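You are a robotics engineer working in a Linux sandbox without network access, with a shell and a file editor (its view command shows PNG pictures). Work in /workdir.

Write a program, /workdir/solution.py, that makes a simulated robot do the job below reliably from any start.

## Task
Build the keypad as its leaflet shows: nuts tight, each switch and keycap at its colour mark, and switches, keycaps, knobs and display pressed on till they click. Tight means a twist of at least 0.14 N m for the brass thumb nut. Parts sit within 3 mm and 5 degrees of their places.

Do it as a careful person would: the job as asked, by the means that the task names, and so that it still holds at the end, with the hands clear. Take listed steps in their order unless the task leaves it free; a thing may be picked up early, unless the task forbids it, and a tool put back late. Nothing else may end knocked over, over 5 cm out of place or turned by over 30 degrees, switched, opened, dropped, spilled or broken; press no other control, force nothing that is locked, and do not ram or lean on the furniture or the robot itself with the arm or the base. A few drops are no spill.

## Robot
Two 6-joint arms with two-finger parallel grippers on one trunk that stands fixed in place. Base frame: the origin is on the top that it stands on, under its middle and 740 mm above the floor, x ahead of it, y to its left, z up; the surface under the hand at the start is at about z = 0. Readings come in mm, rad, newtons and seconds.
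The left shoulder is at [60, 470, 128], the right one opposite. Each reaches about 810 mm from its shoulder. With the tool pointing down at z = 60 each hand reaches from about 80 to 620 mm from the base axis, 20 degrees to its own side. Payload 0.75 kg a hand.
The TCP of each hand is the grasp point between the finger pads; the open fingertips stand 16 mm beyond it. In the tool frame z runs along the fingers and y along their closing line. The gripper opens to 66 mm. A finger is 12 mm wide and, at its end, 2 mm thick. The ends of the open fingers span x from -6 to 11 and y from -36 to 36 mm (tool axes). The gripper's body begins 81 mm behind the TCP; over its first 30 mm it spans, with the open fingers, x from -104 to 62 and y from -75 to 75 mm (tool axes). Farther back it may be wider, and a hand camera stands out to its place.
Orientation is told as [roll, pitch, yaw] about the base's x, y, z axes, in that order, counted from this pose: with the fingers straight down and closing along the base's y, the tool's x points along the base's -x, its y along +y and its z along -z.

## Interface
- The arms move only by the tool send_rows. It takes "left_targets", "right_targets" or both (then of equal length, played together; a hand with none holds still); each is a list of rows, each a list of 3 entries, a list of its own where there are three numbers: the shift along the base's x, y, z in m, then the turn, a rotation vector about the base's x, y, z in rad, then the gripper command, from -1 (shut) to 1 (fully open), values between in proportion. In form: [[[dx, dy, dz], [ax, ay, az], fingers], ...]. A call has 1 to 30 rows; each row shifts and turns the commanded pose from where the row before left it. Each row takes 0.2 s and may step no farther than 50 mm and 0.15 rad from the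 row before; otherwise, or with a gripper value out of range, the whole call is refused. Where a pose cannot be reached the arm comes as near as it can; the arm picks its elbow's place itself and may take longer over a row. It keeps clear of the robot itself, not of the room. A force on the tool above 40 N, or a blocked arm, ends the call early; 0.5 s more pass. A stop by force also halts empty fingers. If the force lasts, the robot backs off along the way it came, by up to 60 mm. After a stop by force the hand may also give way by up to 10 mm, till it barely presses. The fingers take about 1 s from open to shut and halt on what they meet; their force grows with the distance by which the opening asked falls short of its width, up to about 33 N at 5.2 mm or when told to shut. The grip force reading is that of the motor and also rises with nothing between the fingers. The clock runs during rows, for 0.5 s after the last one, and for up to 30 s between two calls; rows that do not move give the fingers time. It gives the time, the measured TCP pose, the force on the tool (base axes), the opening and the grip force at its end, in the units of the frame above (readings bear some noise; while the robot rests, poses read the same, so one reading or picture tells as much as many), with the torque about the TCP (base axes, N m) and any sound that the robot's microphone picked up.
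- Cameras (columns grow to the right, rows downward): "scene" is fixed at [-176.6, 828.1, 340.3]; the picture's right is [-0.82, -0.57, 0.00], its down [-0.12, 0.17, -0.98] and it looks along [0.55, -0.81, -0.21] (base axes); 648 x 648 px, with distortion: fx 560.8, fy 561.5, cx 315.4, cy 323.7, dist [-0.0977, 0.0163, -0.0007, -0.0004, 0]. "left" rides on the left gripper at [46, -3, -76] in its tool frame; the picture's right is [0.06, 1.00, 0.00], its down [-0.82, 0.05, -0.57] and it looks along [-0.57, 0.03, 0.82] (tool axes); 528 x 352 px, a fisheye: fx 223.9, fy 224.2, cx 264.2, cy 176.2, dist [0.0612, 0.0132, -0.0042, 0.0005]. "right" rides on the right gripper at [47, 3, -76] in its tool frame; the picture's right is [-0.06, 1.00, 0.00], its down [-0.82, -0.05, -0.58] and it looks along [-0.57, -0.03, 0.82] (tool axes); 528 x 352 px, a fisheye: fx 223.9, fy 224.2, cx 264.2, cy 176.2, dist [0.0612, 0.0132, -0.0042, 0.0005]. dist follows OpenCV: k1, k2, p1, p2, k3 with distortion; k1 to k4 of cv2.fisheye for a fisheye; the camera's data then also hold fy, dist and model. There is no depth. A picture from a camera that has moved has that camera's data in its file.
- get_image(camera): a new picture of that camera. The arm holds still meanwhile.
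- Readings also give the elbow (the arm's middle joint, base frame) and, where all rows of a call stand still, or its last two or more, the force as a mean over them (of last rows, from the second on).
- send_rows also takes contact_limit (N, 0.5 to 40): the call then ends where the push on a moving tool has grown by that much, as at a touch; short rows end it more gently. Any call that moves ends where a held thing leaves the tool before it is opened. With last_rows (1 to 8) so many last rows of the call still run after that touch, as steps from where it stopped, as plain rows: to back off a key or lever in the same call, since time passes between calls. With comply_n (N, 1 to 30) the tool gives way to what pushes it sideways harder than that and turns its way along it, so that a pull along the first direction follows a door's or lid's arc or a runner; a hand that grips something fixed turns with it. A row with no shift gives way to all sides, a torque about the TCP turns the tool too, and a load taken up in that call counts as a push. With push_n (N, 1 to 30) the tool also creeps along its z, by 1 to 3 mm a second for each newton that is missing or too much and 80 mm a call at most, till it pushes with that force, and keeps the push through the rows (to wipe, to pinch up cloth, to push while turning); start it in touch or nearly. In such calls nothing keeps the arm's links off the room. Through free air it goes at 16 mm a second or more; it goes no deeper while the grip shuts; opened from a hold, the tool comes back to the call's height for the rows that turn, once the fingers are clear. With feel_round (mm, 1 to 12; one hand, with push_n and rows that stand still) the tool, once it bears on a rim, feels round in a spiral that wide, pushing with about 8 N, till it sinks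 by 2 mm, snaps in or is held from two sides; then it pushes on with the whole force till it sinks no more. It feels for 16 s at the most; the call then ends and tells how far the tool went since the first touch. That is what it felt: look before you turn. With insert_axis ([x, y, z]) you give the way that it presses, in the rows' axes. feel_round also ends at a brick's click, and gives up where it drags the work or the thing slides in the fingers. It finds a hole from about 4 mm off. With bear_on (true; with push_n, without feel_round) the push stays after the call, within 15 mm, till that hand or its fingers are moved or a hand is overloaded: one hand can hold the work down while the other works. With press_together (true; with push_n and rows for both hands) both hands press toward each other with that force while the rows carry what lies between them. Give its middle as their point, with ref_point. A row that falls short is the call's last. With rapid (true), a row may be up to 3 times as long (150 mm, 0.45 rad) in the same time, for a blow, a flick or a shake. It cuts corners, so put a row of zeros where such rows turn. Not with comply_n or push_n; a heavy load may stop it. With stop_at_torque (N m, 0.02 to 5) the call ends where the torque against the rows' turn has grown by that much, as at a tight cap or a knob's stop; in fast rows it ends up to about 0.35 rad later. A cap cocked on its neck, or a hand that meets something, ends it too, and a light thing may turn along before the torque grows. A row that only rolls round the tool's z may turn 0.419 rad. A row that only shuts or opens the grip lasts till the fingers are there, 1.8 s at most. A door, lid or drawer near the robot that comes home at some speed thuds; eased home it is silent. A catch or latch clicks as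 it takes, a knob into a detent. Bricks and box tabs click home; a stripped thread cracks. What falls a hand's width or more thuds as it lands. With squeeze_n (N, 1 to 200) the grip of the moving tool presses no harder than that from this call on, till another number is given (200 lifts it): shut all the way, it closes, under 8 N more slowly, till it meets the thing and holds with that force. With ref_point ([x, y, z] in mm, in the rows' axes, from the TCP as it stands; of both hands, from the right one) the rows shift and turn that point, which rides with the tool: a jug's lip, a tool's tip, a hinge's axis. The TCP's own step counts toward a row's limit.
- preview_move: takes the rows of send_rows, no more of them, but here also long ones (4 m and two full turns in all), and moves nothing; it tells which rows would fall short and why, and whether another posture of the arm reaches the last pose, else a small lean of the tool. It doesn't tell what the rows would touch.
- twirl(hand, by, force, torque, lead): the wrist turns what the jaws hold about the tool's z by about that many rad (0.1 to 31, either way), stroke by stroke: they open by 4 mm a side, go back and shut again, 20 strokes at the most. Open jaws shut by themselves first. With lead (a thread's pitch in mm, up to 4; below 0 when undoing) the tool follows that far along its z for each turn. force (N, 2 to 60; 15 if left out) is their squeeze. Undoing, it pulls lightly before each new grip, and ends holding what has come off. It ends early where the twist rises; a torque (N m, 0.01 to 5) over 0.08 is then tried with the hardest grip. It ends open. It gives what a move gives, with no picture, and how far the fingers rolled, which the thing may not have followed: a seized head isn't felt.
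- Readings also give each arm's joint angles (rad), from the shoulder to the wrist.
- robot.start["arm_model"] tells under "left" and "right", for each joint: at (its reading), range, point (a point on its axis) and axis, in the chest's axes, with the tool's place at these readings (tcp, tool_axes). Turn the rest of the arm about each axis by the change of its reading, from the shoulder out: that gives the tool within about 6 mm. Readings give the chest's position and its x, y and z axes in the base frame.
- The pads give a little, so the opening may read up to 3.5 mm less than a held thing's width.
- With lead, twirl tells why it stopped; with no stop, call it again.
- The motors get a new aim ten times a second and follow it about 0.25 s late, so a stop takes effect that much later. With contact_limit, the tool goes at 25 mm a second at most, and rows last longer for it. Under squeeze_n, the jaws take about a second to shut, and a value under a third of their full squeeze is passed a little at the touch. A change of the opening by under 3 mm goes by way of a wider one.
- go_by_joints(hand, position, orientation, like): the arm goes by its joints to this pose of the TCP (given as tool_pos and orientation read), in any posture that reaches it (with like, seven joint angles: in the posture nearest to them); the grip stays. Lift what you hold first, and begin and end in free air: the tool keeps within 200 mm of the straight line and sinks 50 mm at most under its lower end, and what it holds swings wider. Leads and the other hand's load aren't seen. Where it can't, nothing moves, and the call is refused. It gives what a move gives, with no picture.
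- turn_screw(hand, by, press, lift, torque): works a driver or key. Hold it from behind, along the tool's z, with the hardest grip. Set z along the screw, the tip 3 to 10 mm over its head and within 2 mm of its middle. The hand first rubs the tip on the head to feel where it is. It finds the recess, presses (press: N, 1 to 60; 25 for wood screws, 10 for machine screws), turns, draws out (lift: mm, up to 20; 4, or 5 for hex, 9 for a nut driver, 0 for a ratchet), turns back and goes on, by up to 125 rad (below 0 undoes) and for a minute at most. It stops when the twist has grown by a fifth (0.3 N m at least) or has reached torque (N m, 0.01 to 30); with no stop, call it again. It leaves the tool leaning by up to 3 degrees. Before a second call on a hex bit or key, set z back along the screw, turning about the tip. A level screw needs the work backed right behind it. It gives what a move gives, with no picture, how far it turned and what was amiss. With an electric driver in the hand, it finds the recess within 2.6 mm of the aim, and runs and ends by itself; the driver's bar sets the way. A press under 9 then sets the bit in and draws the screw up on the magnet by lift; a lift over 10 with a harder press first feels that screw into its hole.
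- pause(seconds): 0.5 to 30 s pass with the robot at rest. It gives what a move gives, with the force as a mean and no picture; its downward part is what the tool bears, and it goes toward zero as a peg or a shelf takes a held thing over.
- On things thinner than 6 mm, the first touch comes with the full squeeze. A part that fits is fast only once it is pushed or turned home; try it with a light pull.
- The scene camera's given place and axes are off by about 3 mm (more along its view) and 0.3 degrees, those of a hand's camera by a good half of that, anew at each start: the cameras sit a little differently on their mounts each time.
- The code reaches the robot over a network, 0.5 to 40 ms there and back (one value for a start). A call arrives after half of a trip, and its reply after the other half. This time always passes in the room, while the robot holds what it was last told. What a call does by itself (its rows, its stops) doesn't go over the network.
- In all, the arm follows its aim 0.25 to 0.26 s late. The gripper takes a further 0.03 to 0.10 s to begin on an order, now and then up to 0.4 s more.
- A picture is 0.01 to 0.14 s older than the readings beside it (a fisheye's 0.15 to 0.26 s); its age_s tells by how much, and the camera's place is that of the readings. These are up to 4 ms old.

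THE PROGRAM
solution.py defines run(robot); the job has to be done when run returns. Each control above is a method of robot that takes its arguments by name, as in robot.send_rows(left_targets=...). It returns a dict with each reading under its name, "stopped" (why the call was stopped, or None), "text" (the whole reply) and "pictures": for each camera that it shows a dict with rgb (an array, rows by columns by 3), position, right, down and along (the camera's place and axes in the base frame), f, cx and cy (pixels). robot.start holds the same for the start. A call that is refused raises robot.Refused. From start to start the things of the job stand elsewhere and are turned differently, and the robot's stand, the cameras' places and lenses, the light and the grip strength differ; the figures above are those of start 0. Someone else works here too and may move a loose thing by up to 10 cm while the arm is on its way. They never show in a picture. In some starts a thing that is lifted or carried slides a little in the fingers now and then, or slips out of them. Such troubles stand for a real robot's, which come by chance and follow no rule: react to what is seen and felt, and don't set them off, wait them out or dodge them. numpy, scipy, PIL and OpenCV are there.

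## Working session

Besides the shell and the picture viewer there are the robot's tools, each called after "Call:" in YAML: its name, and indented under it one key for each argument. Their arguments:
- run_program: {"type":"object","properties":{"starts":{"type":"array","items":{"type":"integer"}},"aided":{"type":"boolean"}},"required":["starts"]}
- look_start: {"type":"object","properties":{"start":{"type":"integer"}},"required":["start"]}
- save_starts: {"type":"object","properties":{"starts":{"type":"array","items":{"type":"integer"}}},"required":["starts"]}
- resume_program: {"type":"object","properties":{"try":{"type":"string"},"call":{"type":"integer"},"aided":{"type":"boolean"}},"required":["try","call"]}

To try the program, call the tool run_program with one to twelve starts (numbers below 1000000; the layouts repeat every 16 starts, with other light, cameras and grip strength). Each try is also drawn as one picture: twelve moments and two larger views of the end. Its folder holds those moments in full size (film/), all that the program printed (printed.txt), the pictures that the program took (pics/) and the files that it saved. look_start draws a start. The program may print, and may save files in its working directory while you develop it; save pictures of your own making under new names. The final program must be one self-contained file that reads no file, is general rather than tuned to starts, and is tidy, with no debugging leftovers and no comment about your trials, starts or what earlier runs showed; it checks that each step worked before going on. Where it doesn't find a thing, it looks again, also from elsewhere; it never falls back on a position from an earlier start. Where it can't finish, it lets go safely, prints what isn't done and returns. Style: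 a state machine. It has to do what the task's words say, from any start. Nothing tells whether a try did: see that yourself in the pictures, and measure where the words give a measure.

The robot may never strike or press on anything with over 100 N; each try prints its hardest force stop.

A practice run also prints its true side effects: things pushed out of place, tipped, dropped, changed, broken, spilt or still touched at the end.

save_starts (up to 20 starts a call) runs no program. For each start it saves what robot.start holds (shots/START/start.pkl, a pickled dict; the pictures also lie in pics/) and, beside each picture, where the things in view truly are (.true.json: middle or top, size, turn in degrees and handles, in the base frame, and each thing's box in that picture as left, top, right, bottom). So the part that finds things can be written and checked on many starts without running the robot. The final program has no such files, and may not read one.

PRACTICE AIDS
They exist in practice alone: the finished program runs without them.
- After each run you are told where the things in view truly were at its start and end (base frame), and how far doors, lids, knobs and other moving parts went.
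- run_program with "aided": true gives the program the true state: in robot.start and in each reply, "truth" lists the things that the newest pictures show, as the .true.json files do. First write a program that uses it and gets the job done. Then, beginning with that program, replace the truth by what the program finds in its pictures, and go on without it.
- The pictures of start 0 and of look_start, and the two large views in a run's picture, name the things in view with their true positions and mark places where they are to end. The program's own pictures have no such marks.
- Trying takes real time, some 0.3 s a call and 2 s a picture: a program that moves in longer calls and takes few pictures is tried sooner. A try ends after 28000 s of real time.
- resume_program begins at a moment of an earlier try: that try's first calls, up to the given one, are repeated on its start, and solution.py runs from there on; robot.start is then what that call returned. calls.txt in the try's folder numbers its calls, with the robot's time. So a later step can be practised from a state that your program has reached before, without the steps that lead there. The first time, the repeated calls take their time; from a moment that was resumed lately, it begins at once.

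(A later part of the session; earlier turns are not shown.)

```bash
cd /workdir; cat src/m_arm.py src/n_survey.py
```

```text
# ---------------------------------------------------------------- moving an arm

FULL_OPENING = 66.0
HARDEST = 200               # the squeeze that lifts any limit
TRAVEL_HEIGHT = 100.0
LONGEST_SPAN = 598.0        # from shoulder to wrist
STIFFNESS = np.array([400.0, 400.0, 180.0, 60.0, 60.0, 10.0])     # of the joints, in N m for each rad
LIGHT_PUSH = 9.5            # in N, for a part that has not yet found its hole
SNAP, POP = 1, -1           # what each sound adds to the count of parts that hold by their catch
UP = np.array([0, 0, 1.0])
GRIPPER_BODY = np.array([(x, sign * y, -81) for x, y in ((-104, 25), (-25, 75), (25, 75), (62, 25)) for sign in (1, -1)])
# The balls, as middle and radius, that the robot keeps clear of its own foot.
HAND_BALLS = np.array([(0, sign * y, z, radius) for y, z, radius in ((31, -14, 53), (32, -64, 68)) for sign in (1, -1)])
SIDE_WALL, LEAFLETS = 615.0, 575.0      # the y and the x that the hand's body has to stay within


class Trouble(Exception):
    """A step did not work out."""


def raised(frame, by):
    return pose(by * UP) @ frame


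def reach_of(side, points):
    """How far points lie from a shoulder, seen from above."""
    return np.linalg.norm(np.asarray(points)[..., :2] - SHOULDERS[side][:2], axis=-1)


def outward_at(side, frame):
    return unit(np.r_[frame[:2, 3] - SHOULDERS[side][:2], 0])


def span_of(side, tool):
    return np.linalg.norm(apply(tool, (0, 0, -WRIST_TO_TCP)) - SHOULDERS[side])


def elbow_room(side, joints):
    """How far the upper arm, which swings back as the hand comes near, stays from the side wall."""
    return SIDE_WALL - 38 - abs(SHOULDERS[side][1] + 300 * np.sin(joints[1]) * np.sin(joints[0]))


def eased(side, tool, longest=LONGEST_SPAN):
    """The pose, leant about the TCP as far as it takes to be within reach and to keep the elbow off the wall."""
    for _ in range(160):
        span = span_of(side, tool)
        joints = joints_for(side, tool) if span < 360 else None
        if span <= longest and (joints is None or elbow_room(side, joints) >= 0):
            break
        tool = nudged(tool, np.r_[0, 0, 0, 0.005 * np.sign(span - longest) * np.cross(outward_at(side, tool), UP)])
    return tool


def lifted(side, frame, by):
    """The pose raised, and drawn a little away from the arm's own foot if that is near."""
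    return pose(by * UP + outward_at(side, frame) * np.clip(175 - reach_of(side, frame[:3, 3]), 0, by / 3)) @ frame


def line(start, goal, pace):
    """Poses along the straight way from start to goal, pace mm apart at most."""
    step = step_to(start, goal)
    count = int(np.ceil(max(np.linalg.norm(step[:3]) / pace, np.linalg.norm(step[3:]) / 0.1, 1)))
    return [nudged(start, step * k / count) for k in range(1, count + 1)]


def grip_pose(at, yaw=0.0, lean=0.0):
    """The tool pose that has the middle of the fingertips at this point, leaning about their closing line."""
    return hand_down(at, yaw) @ pose(turn=(0, lean, 0)) @ pose(-TIPS)


def shortfall(room):
    """The cost of too little room: 0 from a room of 1 up, 1 where there is none."""
    return float(np.sum(np.maximum(1 - np.asarray(room), 0) ** 2))


def strain(side, tool):
    """How near a tool pose comes to the arm's limits and to the room: 0 when easy, above 1 when not to be used."""
    joints = joints_for(side, tool)
    if joints is None:
        return 100.0
    body = apply(tool, GRIPPER_BODY)
    balls = apply(tool, HAND_BALLS[:, :3])
    off_foot = np.hypot(np.maximum(reach_of(side, balls) - 82, 0), np.maximum(balls[:, 2] - 70, 0)) - HAND_BALLS[:, 3]
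    off_pole = np.linalg.norm(body[:, :2], axis=1) - FEET[0][1]
    return shortfall([(LONGEST_SPAN - span_of(side, tool)) / 45, (3.0 - joints[2]) / 0.3, (1.7 - abs(joints[3])) / 0.5,
                      (2.15 - joints[4]) / 0.2, (joints[4] - 0.15) / 0.2, (2.9 - abs(joints[5])) / 0.5,
                      (elbow_room(side, joints) - 15) / 25, (SIDE_WALL - np.abs(body[:, 1]).max()) / 30,
                      (body[:, 2].min() - 28) / 15, (LEAFLETS - body[:, 0].max()) / 50,
                      off_foot.min() / 15, off_pole.min() / 25])


def sweep(side, start, goal, pace):
    """Poses between two poses, along which all joints turn evenly."""
    ends = [joints_for(side, eased(side, frame)) for frame in (start, goal)]
    if any(joints is None for joints in ends):
        raise Trouble(f"the {side} arm does not reach there")

    def poses(count):
        return [chain(side, joints)[0] for joints in np.linspace(*ends, count + 1)]

    coarse = poses(8)
    steps = np.linalg.norm(np.reshape([step_to(a, b) for a, b in zip(coarse, coarse[1:])], (8, 2, 3)), axis=2)
    return poses(int(np.ceil(8 * np.max(steps / (pace, 0.135)) + 1e-6)))[1:]


def way_out(side, frame):
    """Two poses that lead from near the robot's feet to where the hand can turn freely."""
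    drawn_out = pose(outward_at(side, frame) * max(260 - reach_of(side, frame[:3, 3]), 0)) @ frame
    swing = pose(SHOULDERS[side], (0, 0, 0.05 * np.sign(SHOULDERS[side][1]))) @ pose(-SHOULDERS[side])
    swung = drawn_out
    while np.linalg.norm(swung[:2, 3]) < 200:
        swung = swing @ swung
    return [drawn_out, swung]


class Arm:
    """One arm with its camera. Goals are true poses; the calibration turns them into commands."""

    def __init__(self, robot, side):
        self.robot, self.side = robot, side
        self.calibration = Calibration(side)
        self.gains = (1, 1, 1)
        self.reply = robot.start
        self.aim = self.read_pose()     # the commanded pose
        self.unloaded = self.aim        # the aim at which the hand would barely press, after a press
        self.sure_of_aim = False
        self.lag = np.zeros(6)          # how far the joints stay behind their aim at the end of a descent
        self.gap = FULL_OPENING
        self.sounds = []                # SNAP or POP for each sound that a part's catch has made, in their order
        self.popped_at = self.aim       # the tool's pose when a part last popped out

    def reading(self, name):
        return np.array(self.reply[f"{self.side}_{name}"])

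    def read_pose(self):
        frame = hand_down(self.reading("tool_pos"))
        frame[:3, :3] = Rotation.from_euler("xyz", self.reading("orientation")).as_matrix() @ frame[:3, :3]
        return frame

    def true_pose(self):
        return self.calibration.to_true(self.read_pose())

    def to_read(self, goal):
        for longest in (604, 598, 590, 580):
            read = self.calibration.to_read(eased(self.side, goal, longest))
            if read is not None:
                return eased(self.side, read)
        raise Trouble(f"the {self.side} arm does not reach there")

    def listen(self, reply):
        heard = "".join(row for row in reply["text"].splitlines() if row.startswith("heard"))
        self.sounds += [SNAP if word == "snap" else POP for word in re.findall("snap|pop", heard)]
        if "pop" in heard:
            self.popped_at = self.true_pose()
        return reply

    def clicks(self):
        """How many parts have snapped in and have stayed so."""
        return sum(self.sounds)

    def look(self):
        picture = self.listen(self.robot.get_image(camera=self.side))["pictures"][self.side]
        return View(picture, self.calibration, float(self.reading("opening")), self.gains)

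    def rows(self, aims):
        fingers = float(np.clip(2 * self.gap / FULL_OPENING - 1, -1, 1))
        steps = [step_to(a, b) for a, b in zip([self.aim] + aims, aims)]
        return {f"{self.side}_targets": [[(step[:3] / 1000).tolist(), step[3:].tolist(), fingers] for step in steps]}

    def follow(self, aims, **options):
        """Sends a row for each commanded pose. Returns why the arm stopped early, if it did."""
        poses = [self.aim]
        for aim in (eased(self.side, aim) for aim in aims):
            turn = step_to(poses[-1], aim)[3:] @ aim[:3, :3]
            poses += line(poses[-1], aim, 50) if np.linalg.norm(turn) > 0.145 and np.hypot(*turn[:2]) > 1e-3 else [aim]
        for begin in range(1, len(poses), 30):
            batch = poses[begin:begin + 30]
            self.reply = self.listen(self.robot.send_rows(**self.rows(batch), **options))
            stopped = self.reply["stopped"] or ("out of reach" if "out of reach" in self.reply["text"] else None)
            if stopped:
                self.aim, self.sure_of_aim = self.read_pose(), False
                return stopped
            self.aim = batch[-1]
        return None

    def take_command(self):
        """Makes the commanded pose a known one again; the hand has to be in free air."""
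        aim = eased(self.side, raised(self.read_pose(), 10))
        orientation = Rotation.from_matrix((aim @ hand_down((0, 0, 0)))[:3, :3]).as_euler("xyz")
        with suppress(self.robot.Refused):
            self.reply = self.listen(self.robot.go_by_joints(
                hand=self.side, position=aim[:3, 3].tolist(), orientation=orientation.tolist(),
                like=self.reading("joint angles").tolist()))
            self.aim, self.sure_of_aim = aim, True

    def move(self, aims):
        stopped = self.follow(aims)
        if stopped:
            raise Trouble(f"the {self.side} arm was stopped on its way: {stopped}")

    def shift(self, step, pace=20.0, rest=0, **options):
        """Shifts (and turns) the commanded pose in a straight line."""
        aims = line(self.aim, nudged(self.aim, np.r_[step, np.zeros(6 - len(step))]), pace)
        return self.follow(aims + aims[-1:] * rest, **options)

    def rise(self, by, pace=15.0):
        """Lifts the hand into free air."""
        self.shift(step_to(self.aim, lifted(self.side, self.aim, by)), pace, rest=2)
        self.take_command()

    def draw_up(self, by, step):
        """Raises the aim step by step until the tool has followed by this much."""
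        top = self.read_pose()[2, 3] + by
        for _ in range(int(40 / step)):
            if self.read_pose()[2, 3] < top:
                self.shift(step * UP, pace=4, rest=2)

    def way_to(self, aim, over, pace):
        """Commanded poses that lead up to the height over, across, and down to the aim."""
        start = eased(self.side, lifted(self.side, self.aim, max(over - self.aim[2, 3], 0)))
        end = eased(self.side, raised(aim, max(over - aim[2, 3], 0)))
        stops = [start, end]
        if np.linalg.norm(step_to(start, end) / (90, 90, 500, 0.4, 0.4, 0.4)) > 1:
            stops[1:1] = way_out(self.side, start) + way_out(self.side, end)[::-1]
        aims = line(self.aim, start, 25) if start[2, 3] > self.aim[2, 3] + 1 else []
        for before, after in zip(stops, stops[1:]):
            aims += [] if np.allclose(before, after) else sweep(self.side, before, after, pace)
        return aims + (line(end, aim, 25) if end[2, 3] > aim[2, 3] + 1 else [aim])

    def can_go(self, goal):
        """Whether the way to this pose keeps clear of the robot itself."""
        aims = self.way_to(self.to_read(goal), TRAVEL_HEIGHT, 40.0)
        room = beside_feet(np.array(aims)[:, :3, 3])
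        if room.min() > 150:
            return True
        room[::-(1 + len(aims) // 12)] = 0
        rows = self.rows([eased(self.side, aims[index]) for index in sorted(np.argsort(room)[:30])])
        return "every row is in reach" in self.robot.preview_move(**rows)["text"]

    def go(self, goal, over=TRAVEL_HEIGHT, pace=40.0):
        """Comes to rest at about this pose, crossing at the height over or higher."""
        aims = self.way_to(self.to_read(goal), over, pace)
        self.move(aims + aims[-1:] * 3)

    def land(self, goal, tolerance=0.5, over=0.0, pace=40.0, attempts=4):
        """Comes down onto this pose, and again until it is within tolerance. Returns the step that is left.

        Coming from a leaning, turned pose above, all joints take up their friction the same way each time."""
        read = self.to_read(goal)
        for attempt in range(attempts):
            aim = nudged(read, self.lag)
            above = nudged(aim, np.r_[32 * UP, 0.05 * outward_at(self.side, read) + 0.03 * UP])
            way = self.way_to(above, over, pace) if over and not attempt else line(self.aim, above, 20)
            self.move(way + [above] * 2 + line(above, raised(aim, 11), 7) + line(raised(aim, 11), aim, 3) + [aim] * 2)
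            miss = step_to(self.read_pose(), read)
            self.lag = self.lag + miss * (0.6 if attempt else 1)
            if attempts > 1: log('    land',attempt,(miss*[1,1,1,57,57,57]).round(1))  #dbg
            if np.linalg.norm(miss * (1, 1, 0.25, 30, 30, 60)) < tolerance * (1 + attempt / 4):
                break
        return miss

    def arrive(self, goal, over=TRAVEL_HEIGHT, pace=40.0):
        """Comes down onto a pose in free air at a new place, and learns the joints' lag there."""
        self.lag = np.zeros(6)
        self.land(goal, over=over, pace=pace, attempts=1)

    def sink_to(self, height, beyond=3.0):
        """Lowers the tool to this true height, aiming at most beyond mm deeper. Returns how far above it stays."""
        left = self.true_pose()[2, 3] - height
        room = left + beyond
        while left > 0.5 and room > 0.3:
            step = min(max(left - 0.7, 0.8), room)
            self.move(line(self.aim, raised(self.aim, -step), 3.0) + [raised(self.aim, -step)])
            room, left = room - step, self.true_pose()[2, 3] - height
        return left

    def set_gap(self, gap, squeeze=HARDEST):
        self.gap = min(gap, FULL_OPENING)
        self.follow([self.aim] * 2, squeeze_n=squeeze)

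    def holds(self, width, slack=2.0):
        return self.gap == 0 and max(width - 4, 2) < self.reading("opening") < width + slack

    def roll(self, by, step=0.41, **options):
        """Turns the tool about its own axis. Returns why it stopped early, if it did."""
        count = int(np.ceil(abs(by) / step))
        aims = [self.aim @ level((0, 0, 0), by * k / count) for k in range(1, count + 1)]
        return self.follow(aims + aims[-1:] * 2, **options)

    def roll_to(self, angle, step=0.41, **options):
        return self.roll(angle - joints_for(self.side, self.aim)[5], step, **options)

    def push(self):
        return float(self.reading("contact_force")[2])

    def twist(self):
        return float(self.reading("torque")[2])

    def feel_down(self, depth, ease=1.0):
        """Lowers the tool until it bears on something, by this depth at most. Returns whether it does.

        ease is the share of the push that it then takes back."""
        free, top = self.push(), self.read_pose()[2, 3]
        lead = self.aim[2, 3] - top
        while top - self.read_pose()[2, 3] < depth:
            self.move([raised(self.aim, -2.5)] * 3)
            lost = lead - (self.aim[2, 3] - self.read_pose()[2, 3])
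            if self.push() - free > 3 and lost > 1 or lost > 8:
                log('    felt after %.1f lost %.1f push %.1f'%(top-self.read_pose()[2,3],lost,self.push()-free))  #dbg
                self.move([raised(self.aim, ease * lost)] * 2)
                return True
        return False

    def press(self, force, depth, clicks, lightly=0.0):
        """Bears straight down until the clicks come to this count, up to this force and depth.

        Over the first mm of the way, as many as lightly tells, it gives only a light push."""
        start, free, top = self.aim, self.push(), self.read_pose()[2, 3]
        joints = joints_for(self.side, start)
        tool, axes, places = chain(self.side, joints)
        # Under a load the soft joints would also push sideways, unless the aim gives way with them.
        bent = joints - np.cross(axes, tool[:3, 3] - places)[:, 2] / 1000 / STIFFNESS
        give = step_to(start, chain(self.side, bent)[0]) * (1, 1, 0, 1, 1, 1)
        load = 0.0
        seen = []  #dbg
        for sunk in np.arange(2.5, depth + 1.5 * force, 2.5):
            if self.follow([nudged(raised(start, -sunk), 0.45 * max(load - 6, 0) * give)] * 3):
                self.unloaded = self.aim
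                break
            load, down = self.push() - free, top - self.read_pose()[2, 3]
            self.unloaded = raised(start, -down)
            seen.append('%.1f/%.0f'%(down,load))  #dbg
            if self.clicks() >= clicks or load > (force if down > lightly else LIGHT_PUSH) or down > depth:
                break
        log('    press lightly %.1f'%lightly,*seen)  #dbg

    def ease_off(self, share=1.0):
        """Takes back this share of the last press."""
        self.move(line(self.aim, nudged(self.aim, share * step_to(self.aim, self.unloaded)), 8.0))

    def feel_round(self, force):
        """Seeks the hole under the part in the hand and pushes the part into it."""
        self.follow([self.aim] * 30, push_n=force, feel_round=3)
        self.aim, self.unloaded, self.sure_of_aim = self.read_pose(), self.read_pose(), False


# ---------------------------------------------------------------- looking over the bench

# Where each hand looks from, as x, y, z and yaw.
SURVEYS = {
    "left": [(400, 290, 150, 0), (290, 290, 150, 0), (300, 290, 90, 1.57), (380, 250, 90, 0.3), (400, 130, 150, 0),
             (330, 250, 100, -1.57), (330, 100, 150, -1.57), (280, 20, 130, -1.57), (200, 120, 150, -1.57),
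             (250, 280, 100, -2.9), (250, 100, 130, -0.5), (300, 400, 150, 0)],
    "right": [(330, -430, 150, 0), (400, -300, 150, 0), (400, -150, 150, 0), (300, -30, 150, 0.6),
              (330, -60, 130, 1.57), (230, -60, 150, 1.57), (230, -170, 150, 1.57), (230, -300, 150, 1.57),
              (260, -420, 150, 1.57), (250, -330, 100, 2.9), (200, -170, 100, 2.9), (300, -250, 80, 1.57),
              (320, -220, 80, 0), (330, -300, 80, -1.57), (200, -250, 150, -1.57), (260, -480, 150, -1.57)]}
# The height at which each hand sees things of a strong colour, and how unsure that is.
COLOUR_HEIGHTS = {
    "left": {"pink": (22, 1), "orange": (25, 2), "green": (16, 8)},
    "right": {"red": (13, 3), "yellow": (13, 2), "green": (13, 3), "blue": (13, 3), "orange": (25, 2), "purple": (12, 3)}}
TOUCH_PLACES = np.array([(230, -340, 0), (410, -340, 0), (420, -60, 0), (230, -60, 0)])


def look_from(arm, stops):
    """Takes a picture from each stop."""
    views = []
    for *at, yaw in stops:
        arm.go(hand_down(at, yaw))
        views.append(arm.look())
    return views


def align(arm, views, touches=()):
    align_views(arm.calibration, views, COLOUR_HEIGHTS[arm.side], touches)
    for view in views:
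        view.refresh(arm.gains)


def calibrate(arm):
    """Looks over the arm's side of the bench and fits the calibration to the pictures, which it returns."""
    arm.gap = FULL_OPENING
    arm.take_command()
    views = look_from(arm, SURVEYS[arm.side])
    fit_mount(arm.calibration, views)
    arm.gains = white_balance(views)
    for view in views:
        view.refresh(arm.gains)
    align(arm, views)
    return views


def touch_mat(arm, spots):
    """Touches the mat with the shut fingers at each spot. Returns the joint angles of the touches that met it."""
    arm.gap, touches = 0, []
    for spot in spots:
        arm.arrive(grip_pose(spot + 20 * UP))
        touched = arm.feel_down(30, ease=0)
        log('  touch',spot.round(),touched,'%.1f'%(apply(arm.true_pose(),TIPS)[2]-MAT_TOP))  #dbg
        if touched and apply(arm.true_pose(), TIPS)[2] < MAT_TOP + 8:
            touches.append(joints_for(arm.side, arm.read_pose()))
    arm.rise(40)
    arm.gap = FULL_OPENING
    return touches


def park(arm):
    *at, yaw = SURVEYS[arm.side][-1]
    arm.go(hand_down(at, yaw))


def look_at(arm, at, height, earlier=(), boxes=()):
    """Takes a picture of this point from the easiest pose whose camera is well away from those of earlier views."""
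    options = []
    for yaw, lean, back in product(np.arange(12) * np.pi / 6, (0, 0.25, 0.5), (0, 35, -25, 70, 105)):
        tool = grip_pose(at + height * UP, yaw, lean) @ pose((back, 0, 0))
        tool = raised(tool, max(20 - clearance(apply(tool, finger_points(arm.gap)), boxes), 0))
        camera, effort = apply(tool, arm.calibration.mount[:3, 3]), strain(arm.side, tool)
        cost = effort + lean + abs(back) / 60 + 0.02 * np.linalg.norm(turn_of(tool @ inverse(arm.aim)))
        alike = shortfall([np.linalg.norm(camera - view.camera[:3, 3]) / 80 for view in earlier])
        options += [(cost + 3 * alike, tool)] if effort < 1.5 else []
    for _, tool in sorted(options, key=first)[:20]:
        if arm.can_go(tool):
            with suppress(Trouble):
                arm.go(tool)
                return arm.look()
            arm.rise(30)
    raise Trouble(f"the {arm.side} hand cannot look at {at.round()}")
```

```bash
cd /workdir; cat src/o_plan.py
```

```text
# ---------------------------------------------------------------- choosing grips and places

# For each kind of part: how high above its underside the fingertips take it; the height of its underside in the
# case's frame where it first meets its seat, where it has surely found it and where it is home; the hardest push.
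Fitting = namedtuple("Fitting", "tips entry found home force")
FITTINGS = {"nut": Fitting(4, STUD_TOP, 20, 16.6, 0), "switch": Fitting(7.5, 16.6, 14.3, 11.6, 16),
            "cap": Fitting(3.5, 26.6, 21.3, 22.6, 14), "display": Fitting(3, 15.6, 13.8, 11.6, 16),
            "knob": Fitting(4, 30.5, 26, 20, 18)}
TIGHT = 0.14            # the twist of a tight nut, in N m
NUT_OFF_MIDDLE = 2.5    # a nut is held nearer to the tool's axis than the middle of the fingertips is
LETTING_GO = 20         # how much wider than a part the fingers open, so that they do not brush it on their way up
STUD_GAP = 34           # how far they open around a stud or the nut on it
# A finger's cross-sections, each as z, its back and its front along x, and its thickness; and points that fill it.
FINGER_CUTS = np.array([(-35, -20, 20.5, 40), (-22, -15.4, 17.5, 19), (16.2, -1.4, 8.5, 2)])
FINGER = np.array([(x, y, z) for z in np.linspace(-35, 16.2, 10)
                   for back, front, thick in [[np.interp(z, FINGER_CUTS[:, 0], column) for column in FINGER_CUTS.T[1:]]]
                   for x, y in product(np.linspace(back, front, 4), np.linspace(0, thick, 3))])
# part is the pose of the part, tool that of the tool in the part's frame; direct grips are fit for mounting it.
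Grip = namedtuple("Grip", "cost part tool width gap direct")
# end is -1 or 1 along the case, grip the tool's pose in the case's frame, way the poses that the case goes through.
Drag = namedtuple("Drag", "worth side end grip way")


def clearance(points, boxes):
    """How far the points stay from the table and from boxes, each a pose and two corners; below 0 inside."""
    least = points[:, 2].min()
    for frame, (low, high) in boxes:
        local = (points - frame[:3, 3]) @ frame[:3, :3]
        beyond = np.maximum(low - local, local - high)
        least = min(least, np.min(np.linalg.norm(np.maximum(beyond, 0), axis=1) + np.minimum(beyond.max(axis=1), 0)))
    return least


def finger_points(gap):
    """Points all over the fingers, in the tool's frame."""
    return np.vstack([(FINGER + (0, gap / 2, 0)) * (1, sign, 1) for sign in (1, -1)])


def crowding(tool, gap, boxes):
    """The cost of the fingers and the gripper's body coming near to other things."""
    return shortfall([clearance(apply(tool, finger_points(gap)), boxes) / 2.2, clearance(apply(tool, GRIPPER_BODY), boxes) / 12])


def direct_grip(kind):
    """The tool pose, in a small part's frame, that is fit for mounting it."""
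    tool = grip_pose(FITTINGS[kind].tips * UP, (kind == "display") * np.pi / 2)
    return tool @ pose((NUT_OFF_MIDDLE * (kind == "nut"), 0, 0))


def grips(side, kind, frame, boxes):
    """The ways to take hold of a small part, one for each way that the hand can point."""
    shape, options, middle = SHAPES[kind], [], apply(frame, SHAPES[kind].middle)
    boxes = [box for box in boxes if clearance(middle[None] + 30 * UP, [box]) < 40 or clearance(middle[None], [box]) < 80]
    if not shape.period and tilt_of(frame) > 0.1:
        frame = frame @ level((0, 0, 0), np.arctan2(-frame[2, 0], frame[2, 1]))

    def rated(cost, part, tool, width, direct, wider=0.0):
        if (part @ tool)[2, 2] > -0.6:
            return []
        cost += 2 * strain(side, part @ tool) + 2 * abs((part @ tool)[2, 1])
        return [Grip(cost + crowding(part @ tool, width + wider + room, boxes) + extra, part, tool, width, width + wider + room, direct)
                for room, extra in ((15, 0), (7, 0.4)) if cost < 7]

    def best_depth(cost, part, tool, width, wider):
        """tool has its TCP in the part's middle. A part that has to turn between the fingers is taken low down."""
        tool = tool @ pose(-TIPS)
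        sunk = [(depth, pose(-depth * part[2, :3]) @ tool) for depth in (3, 1.5)] if wider > 3 else [
            (depth, tool @ pose(depth * UP)) for depth in (3, 1, -1, -3)]
        return sorted((grip for depth, tool in sunk for grip in rated(cost - depth / 8, part, tool, width, False, wider)),
                      key=first)[:1]

    # Close to the arm's foot the hand cannot always square up to the part.
    skews = (0, 0.3, -0.3, 0.6, -0.6) if beside_feet(middle) < 85 else (0,)
    for quarter in np.arange(0, 3.99, 1 if shape.period else 1 / 3):
        lengthwise = kind == "display" and quarter % 2 == 1
        part = frame @ level((0, 0, 0), (quarter - lengthwise) * np.pi / 2)
        width = shape.size[0 if lengthwise else 1]
        if tilt_of(frame) < 0.12 and lengthwise == (kind == "display"):
            options += sorted(rated(0, part, direct_grip(kind), width, True), key=first)[:1]
        for skew, lean in product(skews, np.radians(range(-150, 151, 10))):
            tool = nudged(grip_pose(shape.middle, lengthwise * np.pi / 2, lean) @ pose(TIPS), np.r_[0, 0, 0, skew * part[2, :3]])
            options += best_depth(1 + abs(lean) + abs(skew), part, tool, width, 14 * abs(skew))
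    # Where a part is hemmed in, any grip from above will do that gets it out.
    yaws = np.arange(24) * np.pi / 12
    spans = [(apply(frame, shape.corners) - middle) @ (-np.sin(yaw), np.cos(yaw), 0) for yaw in yaws]
    least = min(np.ptp(span) for span in spans)
    for (yaw, span), lean in product(zip(yaws, spans), (0, 0.35, -0.35)):
        tool, wider = grip_pose(middle, yaw, lean) @ pose(TIPS + (0, (span.max() + span.min()) / 2, 0)), np.ptp(span) - least
        options += best_depth(4 + abs(lean) + wider / 5, frame, inverse(frame) @ tool, least, wider) if wider < 8 else []
    return options


def setting_down(side, kind, held, at, boxes):
    """The tool pose that sets a held part down on this point as nearly upright as the arm can."""
    options = []
    for yaw, lean in product(np.arange(12) * np.pi / 6, np.arange(-0.85, 0.66, 0.05)):
        tool = grip_pose(at, yaw, lean)
        lowest = min(SHAPES[kind].lowest(tool @ held), apply(tool, finger_points(20))[:, 2].min())
        tool = raised(tool, at[2] - lowest)
        cost = 3 * tilt_of(tool @ held) + strain(side, tool) + strain(side, raised(tool, 60))
        options.append((cost + shortfall([clearance(apply(tool, GRIPPER_BODY), boxes) / 15]), tool))
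    return min(options, key=first)[1]


def board_grips():
    """The tool poses that hold a board by its long edges, with the nearer hole in the camera's view."""
    return [grip_pose((-32 * np.cos(yaw), 0, -1.5), yaw) for yaw in (0, np.pi)]


def board_view(frame, tool):
    """The tool pose from which to look at a board that is taken or laid down with this grip."""
    return raised(frame @ tool @ pose((40, 0, 0)), 42)


def by_header(tool):
    """The same grip, moved onto the header of the circuit board."""
    return pose(HEADER.mean(axis=0) - 3.5 * UP - apply(tool, TIPS)) @ tool


def footprint(board, frame):
    return apply(frame, square(*board.size[:2]))


def awkwardness(case, boards_left, mat):
    """How badly the case lies for the arms that have to work on it."""
    ends = apply(case, [(x, y + CIRCUIT.seat[1], 0) for x, y in ENCODERS])
    room = [(575 - reach_of("right", ends).max()) / 35, (ends[:, 0].min() - 150) / 40, (440 - ends[:, 0].max()) / 30,
            (min(inside(mat, corner) for corner in footprint(CASE, case)) + 15) / 20]
    if boards_left:
        room.append((575 - reach_of("left", apply(case, [(0, 0, 0), (0, STUD_Y, 0)])).max()) / 30)
    return shortfall(room)


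def beside_case(case, points):
    """How far points lie outside the case, seen from above."""
    local = (np.reshape(points, (-1, 3)) - case[:3, 3]) @ case[:3, :2]
    return np.linalg.norm(np.maximum(np.abs(local) - CASE.size[:2] / 2, 0), axis=1)


def dragged(case, end, goal):
    """The poses that the case goes through as the stud at one end (-1 or 1) is lifted and led to its goal.

    The feet at the other end trail behind it, like the wheel of a barrow."""
    stud, feet = (end * STUD_X[1], STUD_Y, 0), (-end * 110, 0, 0)
    frames = [level(case[:3, 3], yaw_of(case))]
    start = apply(frames[0], stud)
    stop = np.r_[apply(goal, stud)[:2], start[2]]
    for at in np.linspace(start, stop, 2 + int(np.linalg.norm(stop - start) / 8))[1:]:
        before, after = (complex(*(point - apply(frames[-1], feet))[:2]) for point in (apply(frames[-1], stud), at))
        frames.append(level(at, yaw_of(frames[-1]) + np.angle(after / before)) @ pose(-np.array(stud)))
    return frames


def next_drag(case, goal, mat, top, boxes, side_in_use):
    """The drag that brings the case nearest to its goal, or None; top is the height from which the studs stand free.

    An end whose feet are off the mat comes first, or they would catch on its edge."""
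    options = []
    for side, end, yaw, lean in product(SHOULDERS, (-1, 1), np.arange(12) * np.pi / 6, (0, 0.3, -0.3, 0.5, -0.5)):
        grip = grip_pose((end * STUD_X[1], STUD_Y, top + 5 * abs(lean)), yaw, lean)

        def within_reach(frame):
            return span_of(side, frame @ grip) < 612 and strain(side, eased(side, frame @ grip, 585)) < 1

        way = list(takewhile(within_reach, dragged(case, end, goal))) if within_reach(case) else []
        if len(way) > 2:
            overhang = 25 - min(inside(mat, corner) for corner in apply(case, square(0, 40, 0, (end * 110, 0))))
            ease = 4 * (side == side_in_use) + 2 * abs(np.cos(yaw)) + 0.5 * end * np.cos(yaw) - 10 * abs(lean)
            ease -= 3 * min(strain(side, case @ grip), 2) + 20 * crowding(case @ raised(grip, 3), STUD_GAP, boxes)
            options.append(Drag(len(way) + np.interp(overhang, (0, 20, 30), (0, 10, 60)) + ease, side, end, grip, way))
    return max(options, key=first, default=None)


def in_the_way(way, goal, points):
    """Which small parts, given by their middles, the case would touch on this way or crowd at its goal."""
    return (np.min([beside_case(frame, points) for frame in way], axis=0) < 22) | (beside_case(goal, points) < 32)


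def place_for_case(case, boards_left, mat, boards, parts):
    """A pose for the case that the arms reach well and that keeps clear of boards and parts, given as points."""
    options = []
    for x, y, yaw in product(range(250, 371, 10), range(-110, 41, 10), np.radians(range(-60, 61, 10))):
        goal = level((x, y, case[2, 3]), yaw_of(case) + wrap(yaw - yaw_of(case), np.pi))
        way = np.linalg.norm(step_to(case, goal) * (1, 1, 0, 0, 0, 100))
        near_boards = shortfall(beside_case(goal, boards).min(initial=100) / 15 - 0.5)
        options.append((awkwardness(goal, boards_left, mat) + near_boards + way / 3000, goal))
    options = [(cost + 0.15 * in_the_way(line(case, goal, 20), goal, parts).sum(), goal) for cost, goal in sorted(options, key=first)[:100]]
    return min(options, key=first)[1]
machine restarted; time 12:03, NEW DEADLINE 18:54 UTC
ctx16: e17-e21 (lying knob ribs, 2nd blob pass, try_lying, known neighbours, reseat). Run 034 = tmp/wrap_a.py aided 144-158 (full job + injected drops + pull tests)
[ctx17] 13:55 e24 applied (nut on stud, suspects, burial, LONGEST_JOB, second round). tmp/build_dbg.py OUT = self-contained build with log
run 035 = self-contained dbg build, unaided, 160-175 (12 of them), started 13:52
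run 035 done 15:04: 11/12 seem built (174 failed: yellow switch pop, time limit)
```

```bash
cd /workdir; ls runs/035_start161 | head -30; cat runs/035_start161/printed.txt | head -30; for s in 160 161 162 163 165 166 169 170 171 173 174 175; do echo == $s; grep -E "twists|DONE brass" runs/035_start$s/log.txt | cut -c1-110; done
```

```text
calls.txt
film
film.png
log.txt
pics
printed.txt
rec
solution.py
== 160
    twists [0.19] idle 0.03
    twists [0.22] idle 0.03
DONE brass nut failures 0
    twists [0.09 0.18 0.26] idle 0.04
    twists [0.17 0.03 0.26] idle 0.04
DONE brass nut failures 0
== 161
    twists [0.14 0.15 0.13 0.03 0.16] idle 0.03
    twists [0.03 0.14 0.09 0.08 0.11] idle 0.03
    twists [0.06 0.17 0.15 0.1  0.15] idle 0.03
    twists [0.07 0.16 0.16 0.13 0.12] idle 0.03
    twists [0.09 0.11 0.18 0.09 0.15] idle 0.03
    twists [ 0.03  0.11  0.14  0.07 -0.06] idle 0.03
DONE brass nut failures 0
    twists [0.07 0.11 0.07 0.06 0.11] idle 0.05
    twists [-0.02  0.1   0.1   0.03  0.07] idle 0.05
    twists [0.03 0.09 0.1  0.03 0.05] idle 0.05
    twists [0.05 0.08 0.12 0.07 0.12] idle 0.05
    twists [0.06 0.09 0.13 0.14 0.1 ] idle 0.05
    twists [0.05 0.04 0.13 0.06 0.14] idle 0.05
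    twists [ 0.07  0.02  0.14  0.09 -0.08] idle 0.04
    twists [ 0.13  0.03  0.12  0.06 -0.02] idle 0.04
    twists [ 0.08 -0.01  0.14  0.07  0.01] idle 0.04
    twists [0.06 0.   0.2 ] idle 0.04
    twists [0.06 0.   0.13 0.12 0.07] idle 0.04
    twists [ 0.07 -0.05  0.14  0.02  0.1 ] idle 0.04
    twists [0.14 0.01 0.2 ] idle 0.03
DONE brass nut failures 2
== 162
    twists [0.06 0.09 0.25] idle 0.03
    twists [0.2] idle 0.03
DONE brass nut failures 0
    twists [0.19] idle 0.04
    twists [0.21] idle 0.04
DONE brass nut failures 0
== 163
    twists [0.13 0.19 0.1  0.04 0.17] idle 0.04
    twists [0.02 0.21] idle 0.04
DONE brass nut failures 0
    twists [ 0.16  0.14 -0.02  0.14  0.05] idle 0.04
    twists [0.16 0.07 0.   0.17 0.15] idle 0.04
    twists [0.16 0.1  0.04 0.17 0.12] idle 0.04
DONE brass nut failures 1
== 165
    twists [0.15 0.24] idle 0.03
    twists [0.08 0.26] idle 0.03
DONE brass nut failures 0
    twists [ 0.03  0.03  0.05  0.05 -0.03] idle 0.07
    twists [ 0.04 -0.02  0.01  0.05  0.05] idle 0.07
    twists [0.03 0.16 0.26] idle 0.05
    twists [0.17 0.09 0.1  0.28] idle 0.05
DONE brass nut failures 1
== 166
    twists [0.18 0.08 0.1  0.18 0.13] idle 0.04
    twists [0.18 0.13 0.1  0.09 0.11] idle 0.04
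DONE brass nut failures 0
    twists [0.12 0.07 0.07 0.15 0.08] idle 0.02
    twists [0.15 0.1  0.01 0.17 0.12] idle 0.02
    twists [0.19 0.01 0.15 0.24] idle 0.02
    twists [0.13 0.21] idle 0.02
DONE brass nut failures 0
== 169
    twists [0.12 0.31] idle 0.03
    twists [0.09 0.25] idle 0.03
DONE brass nut failures 0
    twists [ 0.02 -0.02  0.03 -0.    0.05] idle 0.05
    twists [-0.01 -0.01  0.01 -0.    0.03] idle 0.05
    twists [0.02 0.14 0.26] idle 0.04
    twists [0.12 0.04 0.25] idle 0.04
DONE brass nut failures 1
== 170
    twists [0.13 0.14 0.09 0.06 0.18] idle 0.02
    twists [0.07 0.19] idle 0.02
DONE brass nut failures 0
    twists [0.06 0.11 0.12 0.05 0.08] idle 0.05
    twists [0.04 0.09 0.16 0.11 0.1 ] idle 0.05
    twists [0.06 0.08 0.13 0.14 0.1 ] idle 0.05
    twists [0.05 0.04 0.1  0.11 0.01] idle 0.05
    twists [0.07 0.06 0.13 0.11 0.03] idle 0.05
    twists [ 0.13  0.03  0.1   0.09 -0.01] idle 0.05
    twists [0.1  0.01 0.16 0.08 0.04] idle 0.04
DONE brass nut failures 1
== 171
    twists [0.12 0.17 0.17 0.03 0.11] idle 0.04
    twists [0.11 0.17 0.32] idle 0.04
    twists [0.17 0.05 0.12 0.19] idle 0.04
DONE brass nut failures 0
    twists [-0.02 -0.03  0.01 -0.04 -0.  ] idle 0.05
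    twists [ 0.05  0.04  0.06  0.01 -0.  ] idle 0.05
    twists [0.15 0.23] idle 0.03
    twists [0.03 0.21] idle 0.03
DONE brass nut failures 1
== 173
    twists [ 0.15  0.14  0.08 -0.04  0.24] idle 0.05
    twists [ 0.03  0.18 -0.02  0.09 -0.04] idle 0.05
DONE brass nut failures 0
    twists [0.14 0.12 0.07 0.06 0.19] idle 0.06
    twists [0.05 0.09 0.09 0.   0.15] idle 0.06
    twists [ 0.03  0.16  0.06 -0.03  0.17] idle 0.06
    twists [ 0.01  0.16 -0.02  0.1   0.21] idle 0.06
DONE brass nut failures 2
== 174
    twists [ 0.04  0.02  0.03 -0.    0.05] idle 0.03
    twists [ 0.02 -0.01  0.03  0.01  0.02] idle 0.03
    twists [0.15 0.23] idle 0.01
    twists [-0.02  0.22] idle 0.01
DONE brass nut failures 1
    twists [0.16 0.19] idle 0.04
    twists [0.04 0.2 ] idle 0.04
DONE brass nut failures 2
== 175
    twists [0.07 0.02 0.16 0.17 0.12] idle 0.03
    twists [0.17 0.08 0.03 0.21] idle 0.03
    twists [0.2] idle 0.03
DONE brass nut failures 0
    twists [0.14 0.07 0.04 0.18 0.14] idle 0.03
    twists [0.15 0.11 0.06 0.18 0.12] idle 0.03
DONE brass nut failures 0
    twists [0.01 0.15 0.16 0.1  0.01] idle 0.03
    twists [0.05 0.07 0.13 0.09 0.03] idle 0.03
    twists [0.11 0.01 0.12 0.14 0.04] idle 0.03
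    twists [0.09 0.04 0.17 0.1  0.03] idle 0.03
    twists [0.12 0.03 0.17 0.15 0.01] idle 0.03
    twists [0.08 0.03 0.19] idle 0.03
DONE brass nut failures 0
```

```bash
cd /workdir; sed -n '1,5p;400,420p' runs/035_start161/calls.txt | cut -c1-220; grep -c . runs/035_start161/calls.txt; grep -i -m5 "torque" runs/035_start161/calls.txt | cut -c1-250; ls -d runs/024*; for d in runs/024*; do echo $d; ls $d; done | head -40
```

```text
1 0.8 s go_by_joints
2 3.4 s send_rows
3 3.4 s get_image
4 5.4 s send_rows
5 5.4 s get_image
400 721.1 s send_rows
401 722.9 s send_rows
402 727.1 s send_rows
403 728.2 s send_rows
404 729.0 s send_rows
405 732.3 s send_rows
406 734.0 s send_rows
407 737.4 s send_rows
408 738.5 s send_rows
409 739.2 s send_rows
410 742.6 s send_rows
411 744.0 s send_rows
412 747.3 s send_rows
413 748.9 s send_rows
414 749.6 s send_rows
415 753.0 s send_rows
416 754.3 s send_rows
417 757.6 s send_rows
418 758.8 s send_rows
419 759.6 s send_rows
420 762.9 s send_rows
1548
runs/024_start2
runs/024_start4
runs/024_start2
calls.txt
film.png
keep74.pkl
log.txt
printed.txt
rec
solution.py
runs/024_start4
calls.txt
film.png
keep90.pkl
log.txt
printed.txt
rec
solution.py
```

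```bash
cd /workdir; grep -n -E "twists|regrip off|DONE brass|tighten|take_nut" runs/035_start161/log.txt | sed -n '8,80p' | cut -c1-130
```

```text
141:take_nut_anew brass nut #298 t=565 cpu=52 wall=763
143:tighten_nut brass nut #302 t=573 cpu=52 wall=771
144:    regrip off [1.3 2.4 4.1] op 18.8
145:    twists [0.14 0.15 0.13 0.03 0.16] idle 0.03
146:    regrip off [ 4.1 -0.4  4.3] op 19.1
147:    twists [0.03 0.14 0.09 0.08 0.11] idle 0.03
148:    regrip off [1.9 0.2 3.7] op 18.9
149:    twists [0.06 0.17 0.15 0.1  0.15] idle 0.03
150:    regrip off [1.6 1.4 3.4] op 19.0
151:    twists [0.07 0.16 0.16 0.13 0.12] idle 0.03
152:    regrip off [-1.9  2.   1.9] op 19.0
153:    twists [0.09 0.11 0.18 0.09 0.15] idle 0.03
154:    regrip off [-1.8  1.9  0.8] op 19.3
155:    twists [ 0.03  0.11  0.14  0.07 -0.06] idle 0.03
156:DONE brass nut failures 0
179:    regrip off [-0.  -1.  -1.2] op 18.7
180:    regrip off [-0.6  1.2  2.4] op 19.3
181:    regrip off [0.4 0.1 3. ] op 18.6
182:    regrip off [1.8 2.4 3. ] op 19.3
183:    regrip off [ 0.7 -0.4  1.9] op 19.3
184:    regrip off [0.8 0.2 1.2] op 18.4
185:    regrip off [0.6 0.1 1.2] op 19.0
186:    regrip off [-0.1  0.   0.1] op 18.8
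191:take_nut_anew brass nut #432 t=785 cpu=57 wall=1065
193:tighten_nut brass nut #435 t=792 cpu=57 wall=1070
194:    regrip off [0.1 0.4 2.9] op 19.0
195:    twists [0.07 0.11 0.07 0.06 0.11] idle 0.05
196:    regrip off [3.2 0.5 3.1] op 19.0
197:    twists [-0.02  0.1   0.1   0.03  0.07] idle 0.05
198:    regrip off [1.7 1.3 3.1] op 19.0
199:    twists [0.03 0.09 0.1  0.03 0.05] idle 0.05
200:    regrip off [1.  1.9 2.6] op 19.3
201:    twists [0.05 0.08 0.12 0.07 0.12] idle 0.05
202:    regrip off [-3.   2.4  1.1] op 18.6
203:    twists [0.06 0.09 0.13 0.14 0.1 ] idle 0.05
204:    regrip off [-1.6  2.   1.2] op 19.1
205:    twists [0.05 0.04 0.13 0.06 0.14] idle 0.05
207:trouble in tighten_nut: the nut is not tight yet
213:take_nut_anew brass nut #499 t=877 cpu=58 wall=1180
215:tighten_nut brass nut #502 t=884 cpu=58 wall=1185
216:    regrip off [0.7 0.2 3.9] op 19.1
217:    twists [ 0.07  0.02  0.14  0.09 -0.08] idle 0.04
218:    regrip off [ 1.5 -0.   4. ] op 19.1
219:    twists [ 0.13  0.03  0.12  0.06 -0.02] idle 0.04
220:    regrip off [ 2.5 -0.2  4.3] op 18.8
221:    twists [ 0.08 -0.01  0.14  0.07  0.01] idle 0.04
222:    regrip off [1.  0.7 2.7] op 18.5
223:    twists [0.06 0.   0.2 ] idle 0.04
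224:    regrip off [-2.4  1.8  2.8] op 19.0
225:    twists [0.06 0.   0.13 0.12 0.07] idle 0.04
226:    regrip off [-0.6  3.9  2.1] op 19.1
227:    twists [ 0.07 -0.05  0.14  0.02  0.1 ] idle 0.04
229:trouble in tighten_nut: the nut is not tight yet
235:take_nut_anew brass nut #564 t=966 cpu=58 wall=1278
239:tighten_nut brass nut #570 t=981 cpu=58 wall=1286
240:    regrip off [0.3 0.3 3.8] op 18.7
241:    twists [0.14 0.01 0.2 ] idle 0.03
242:DONE brass nut failures 2
```

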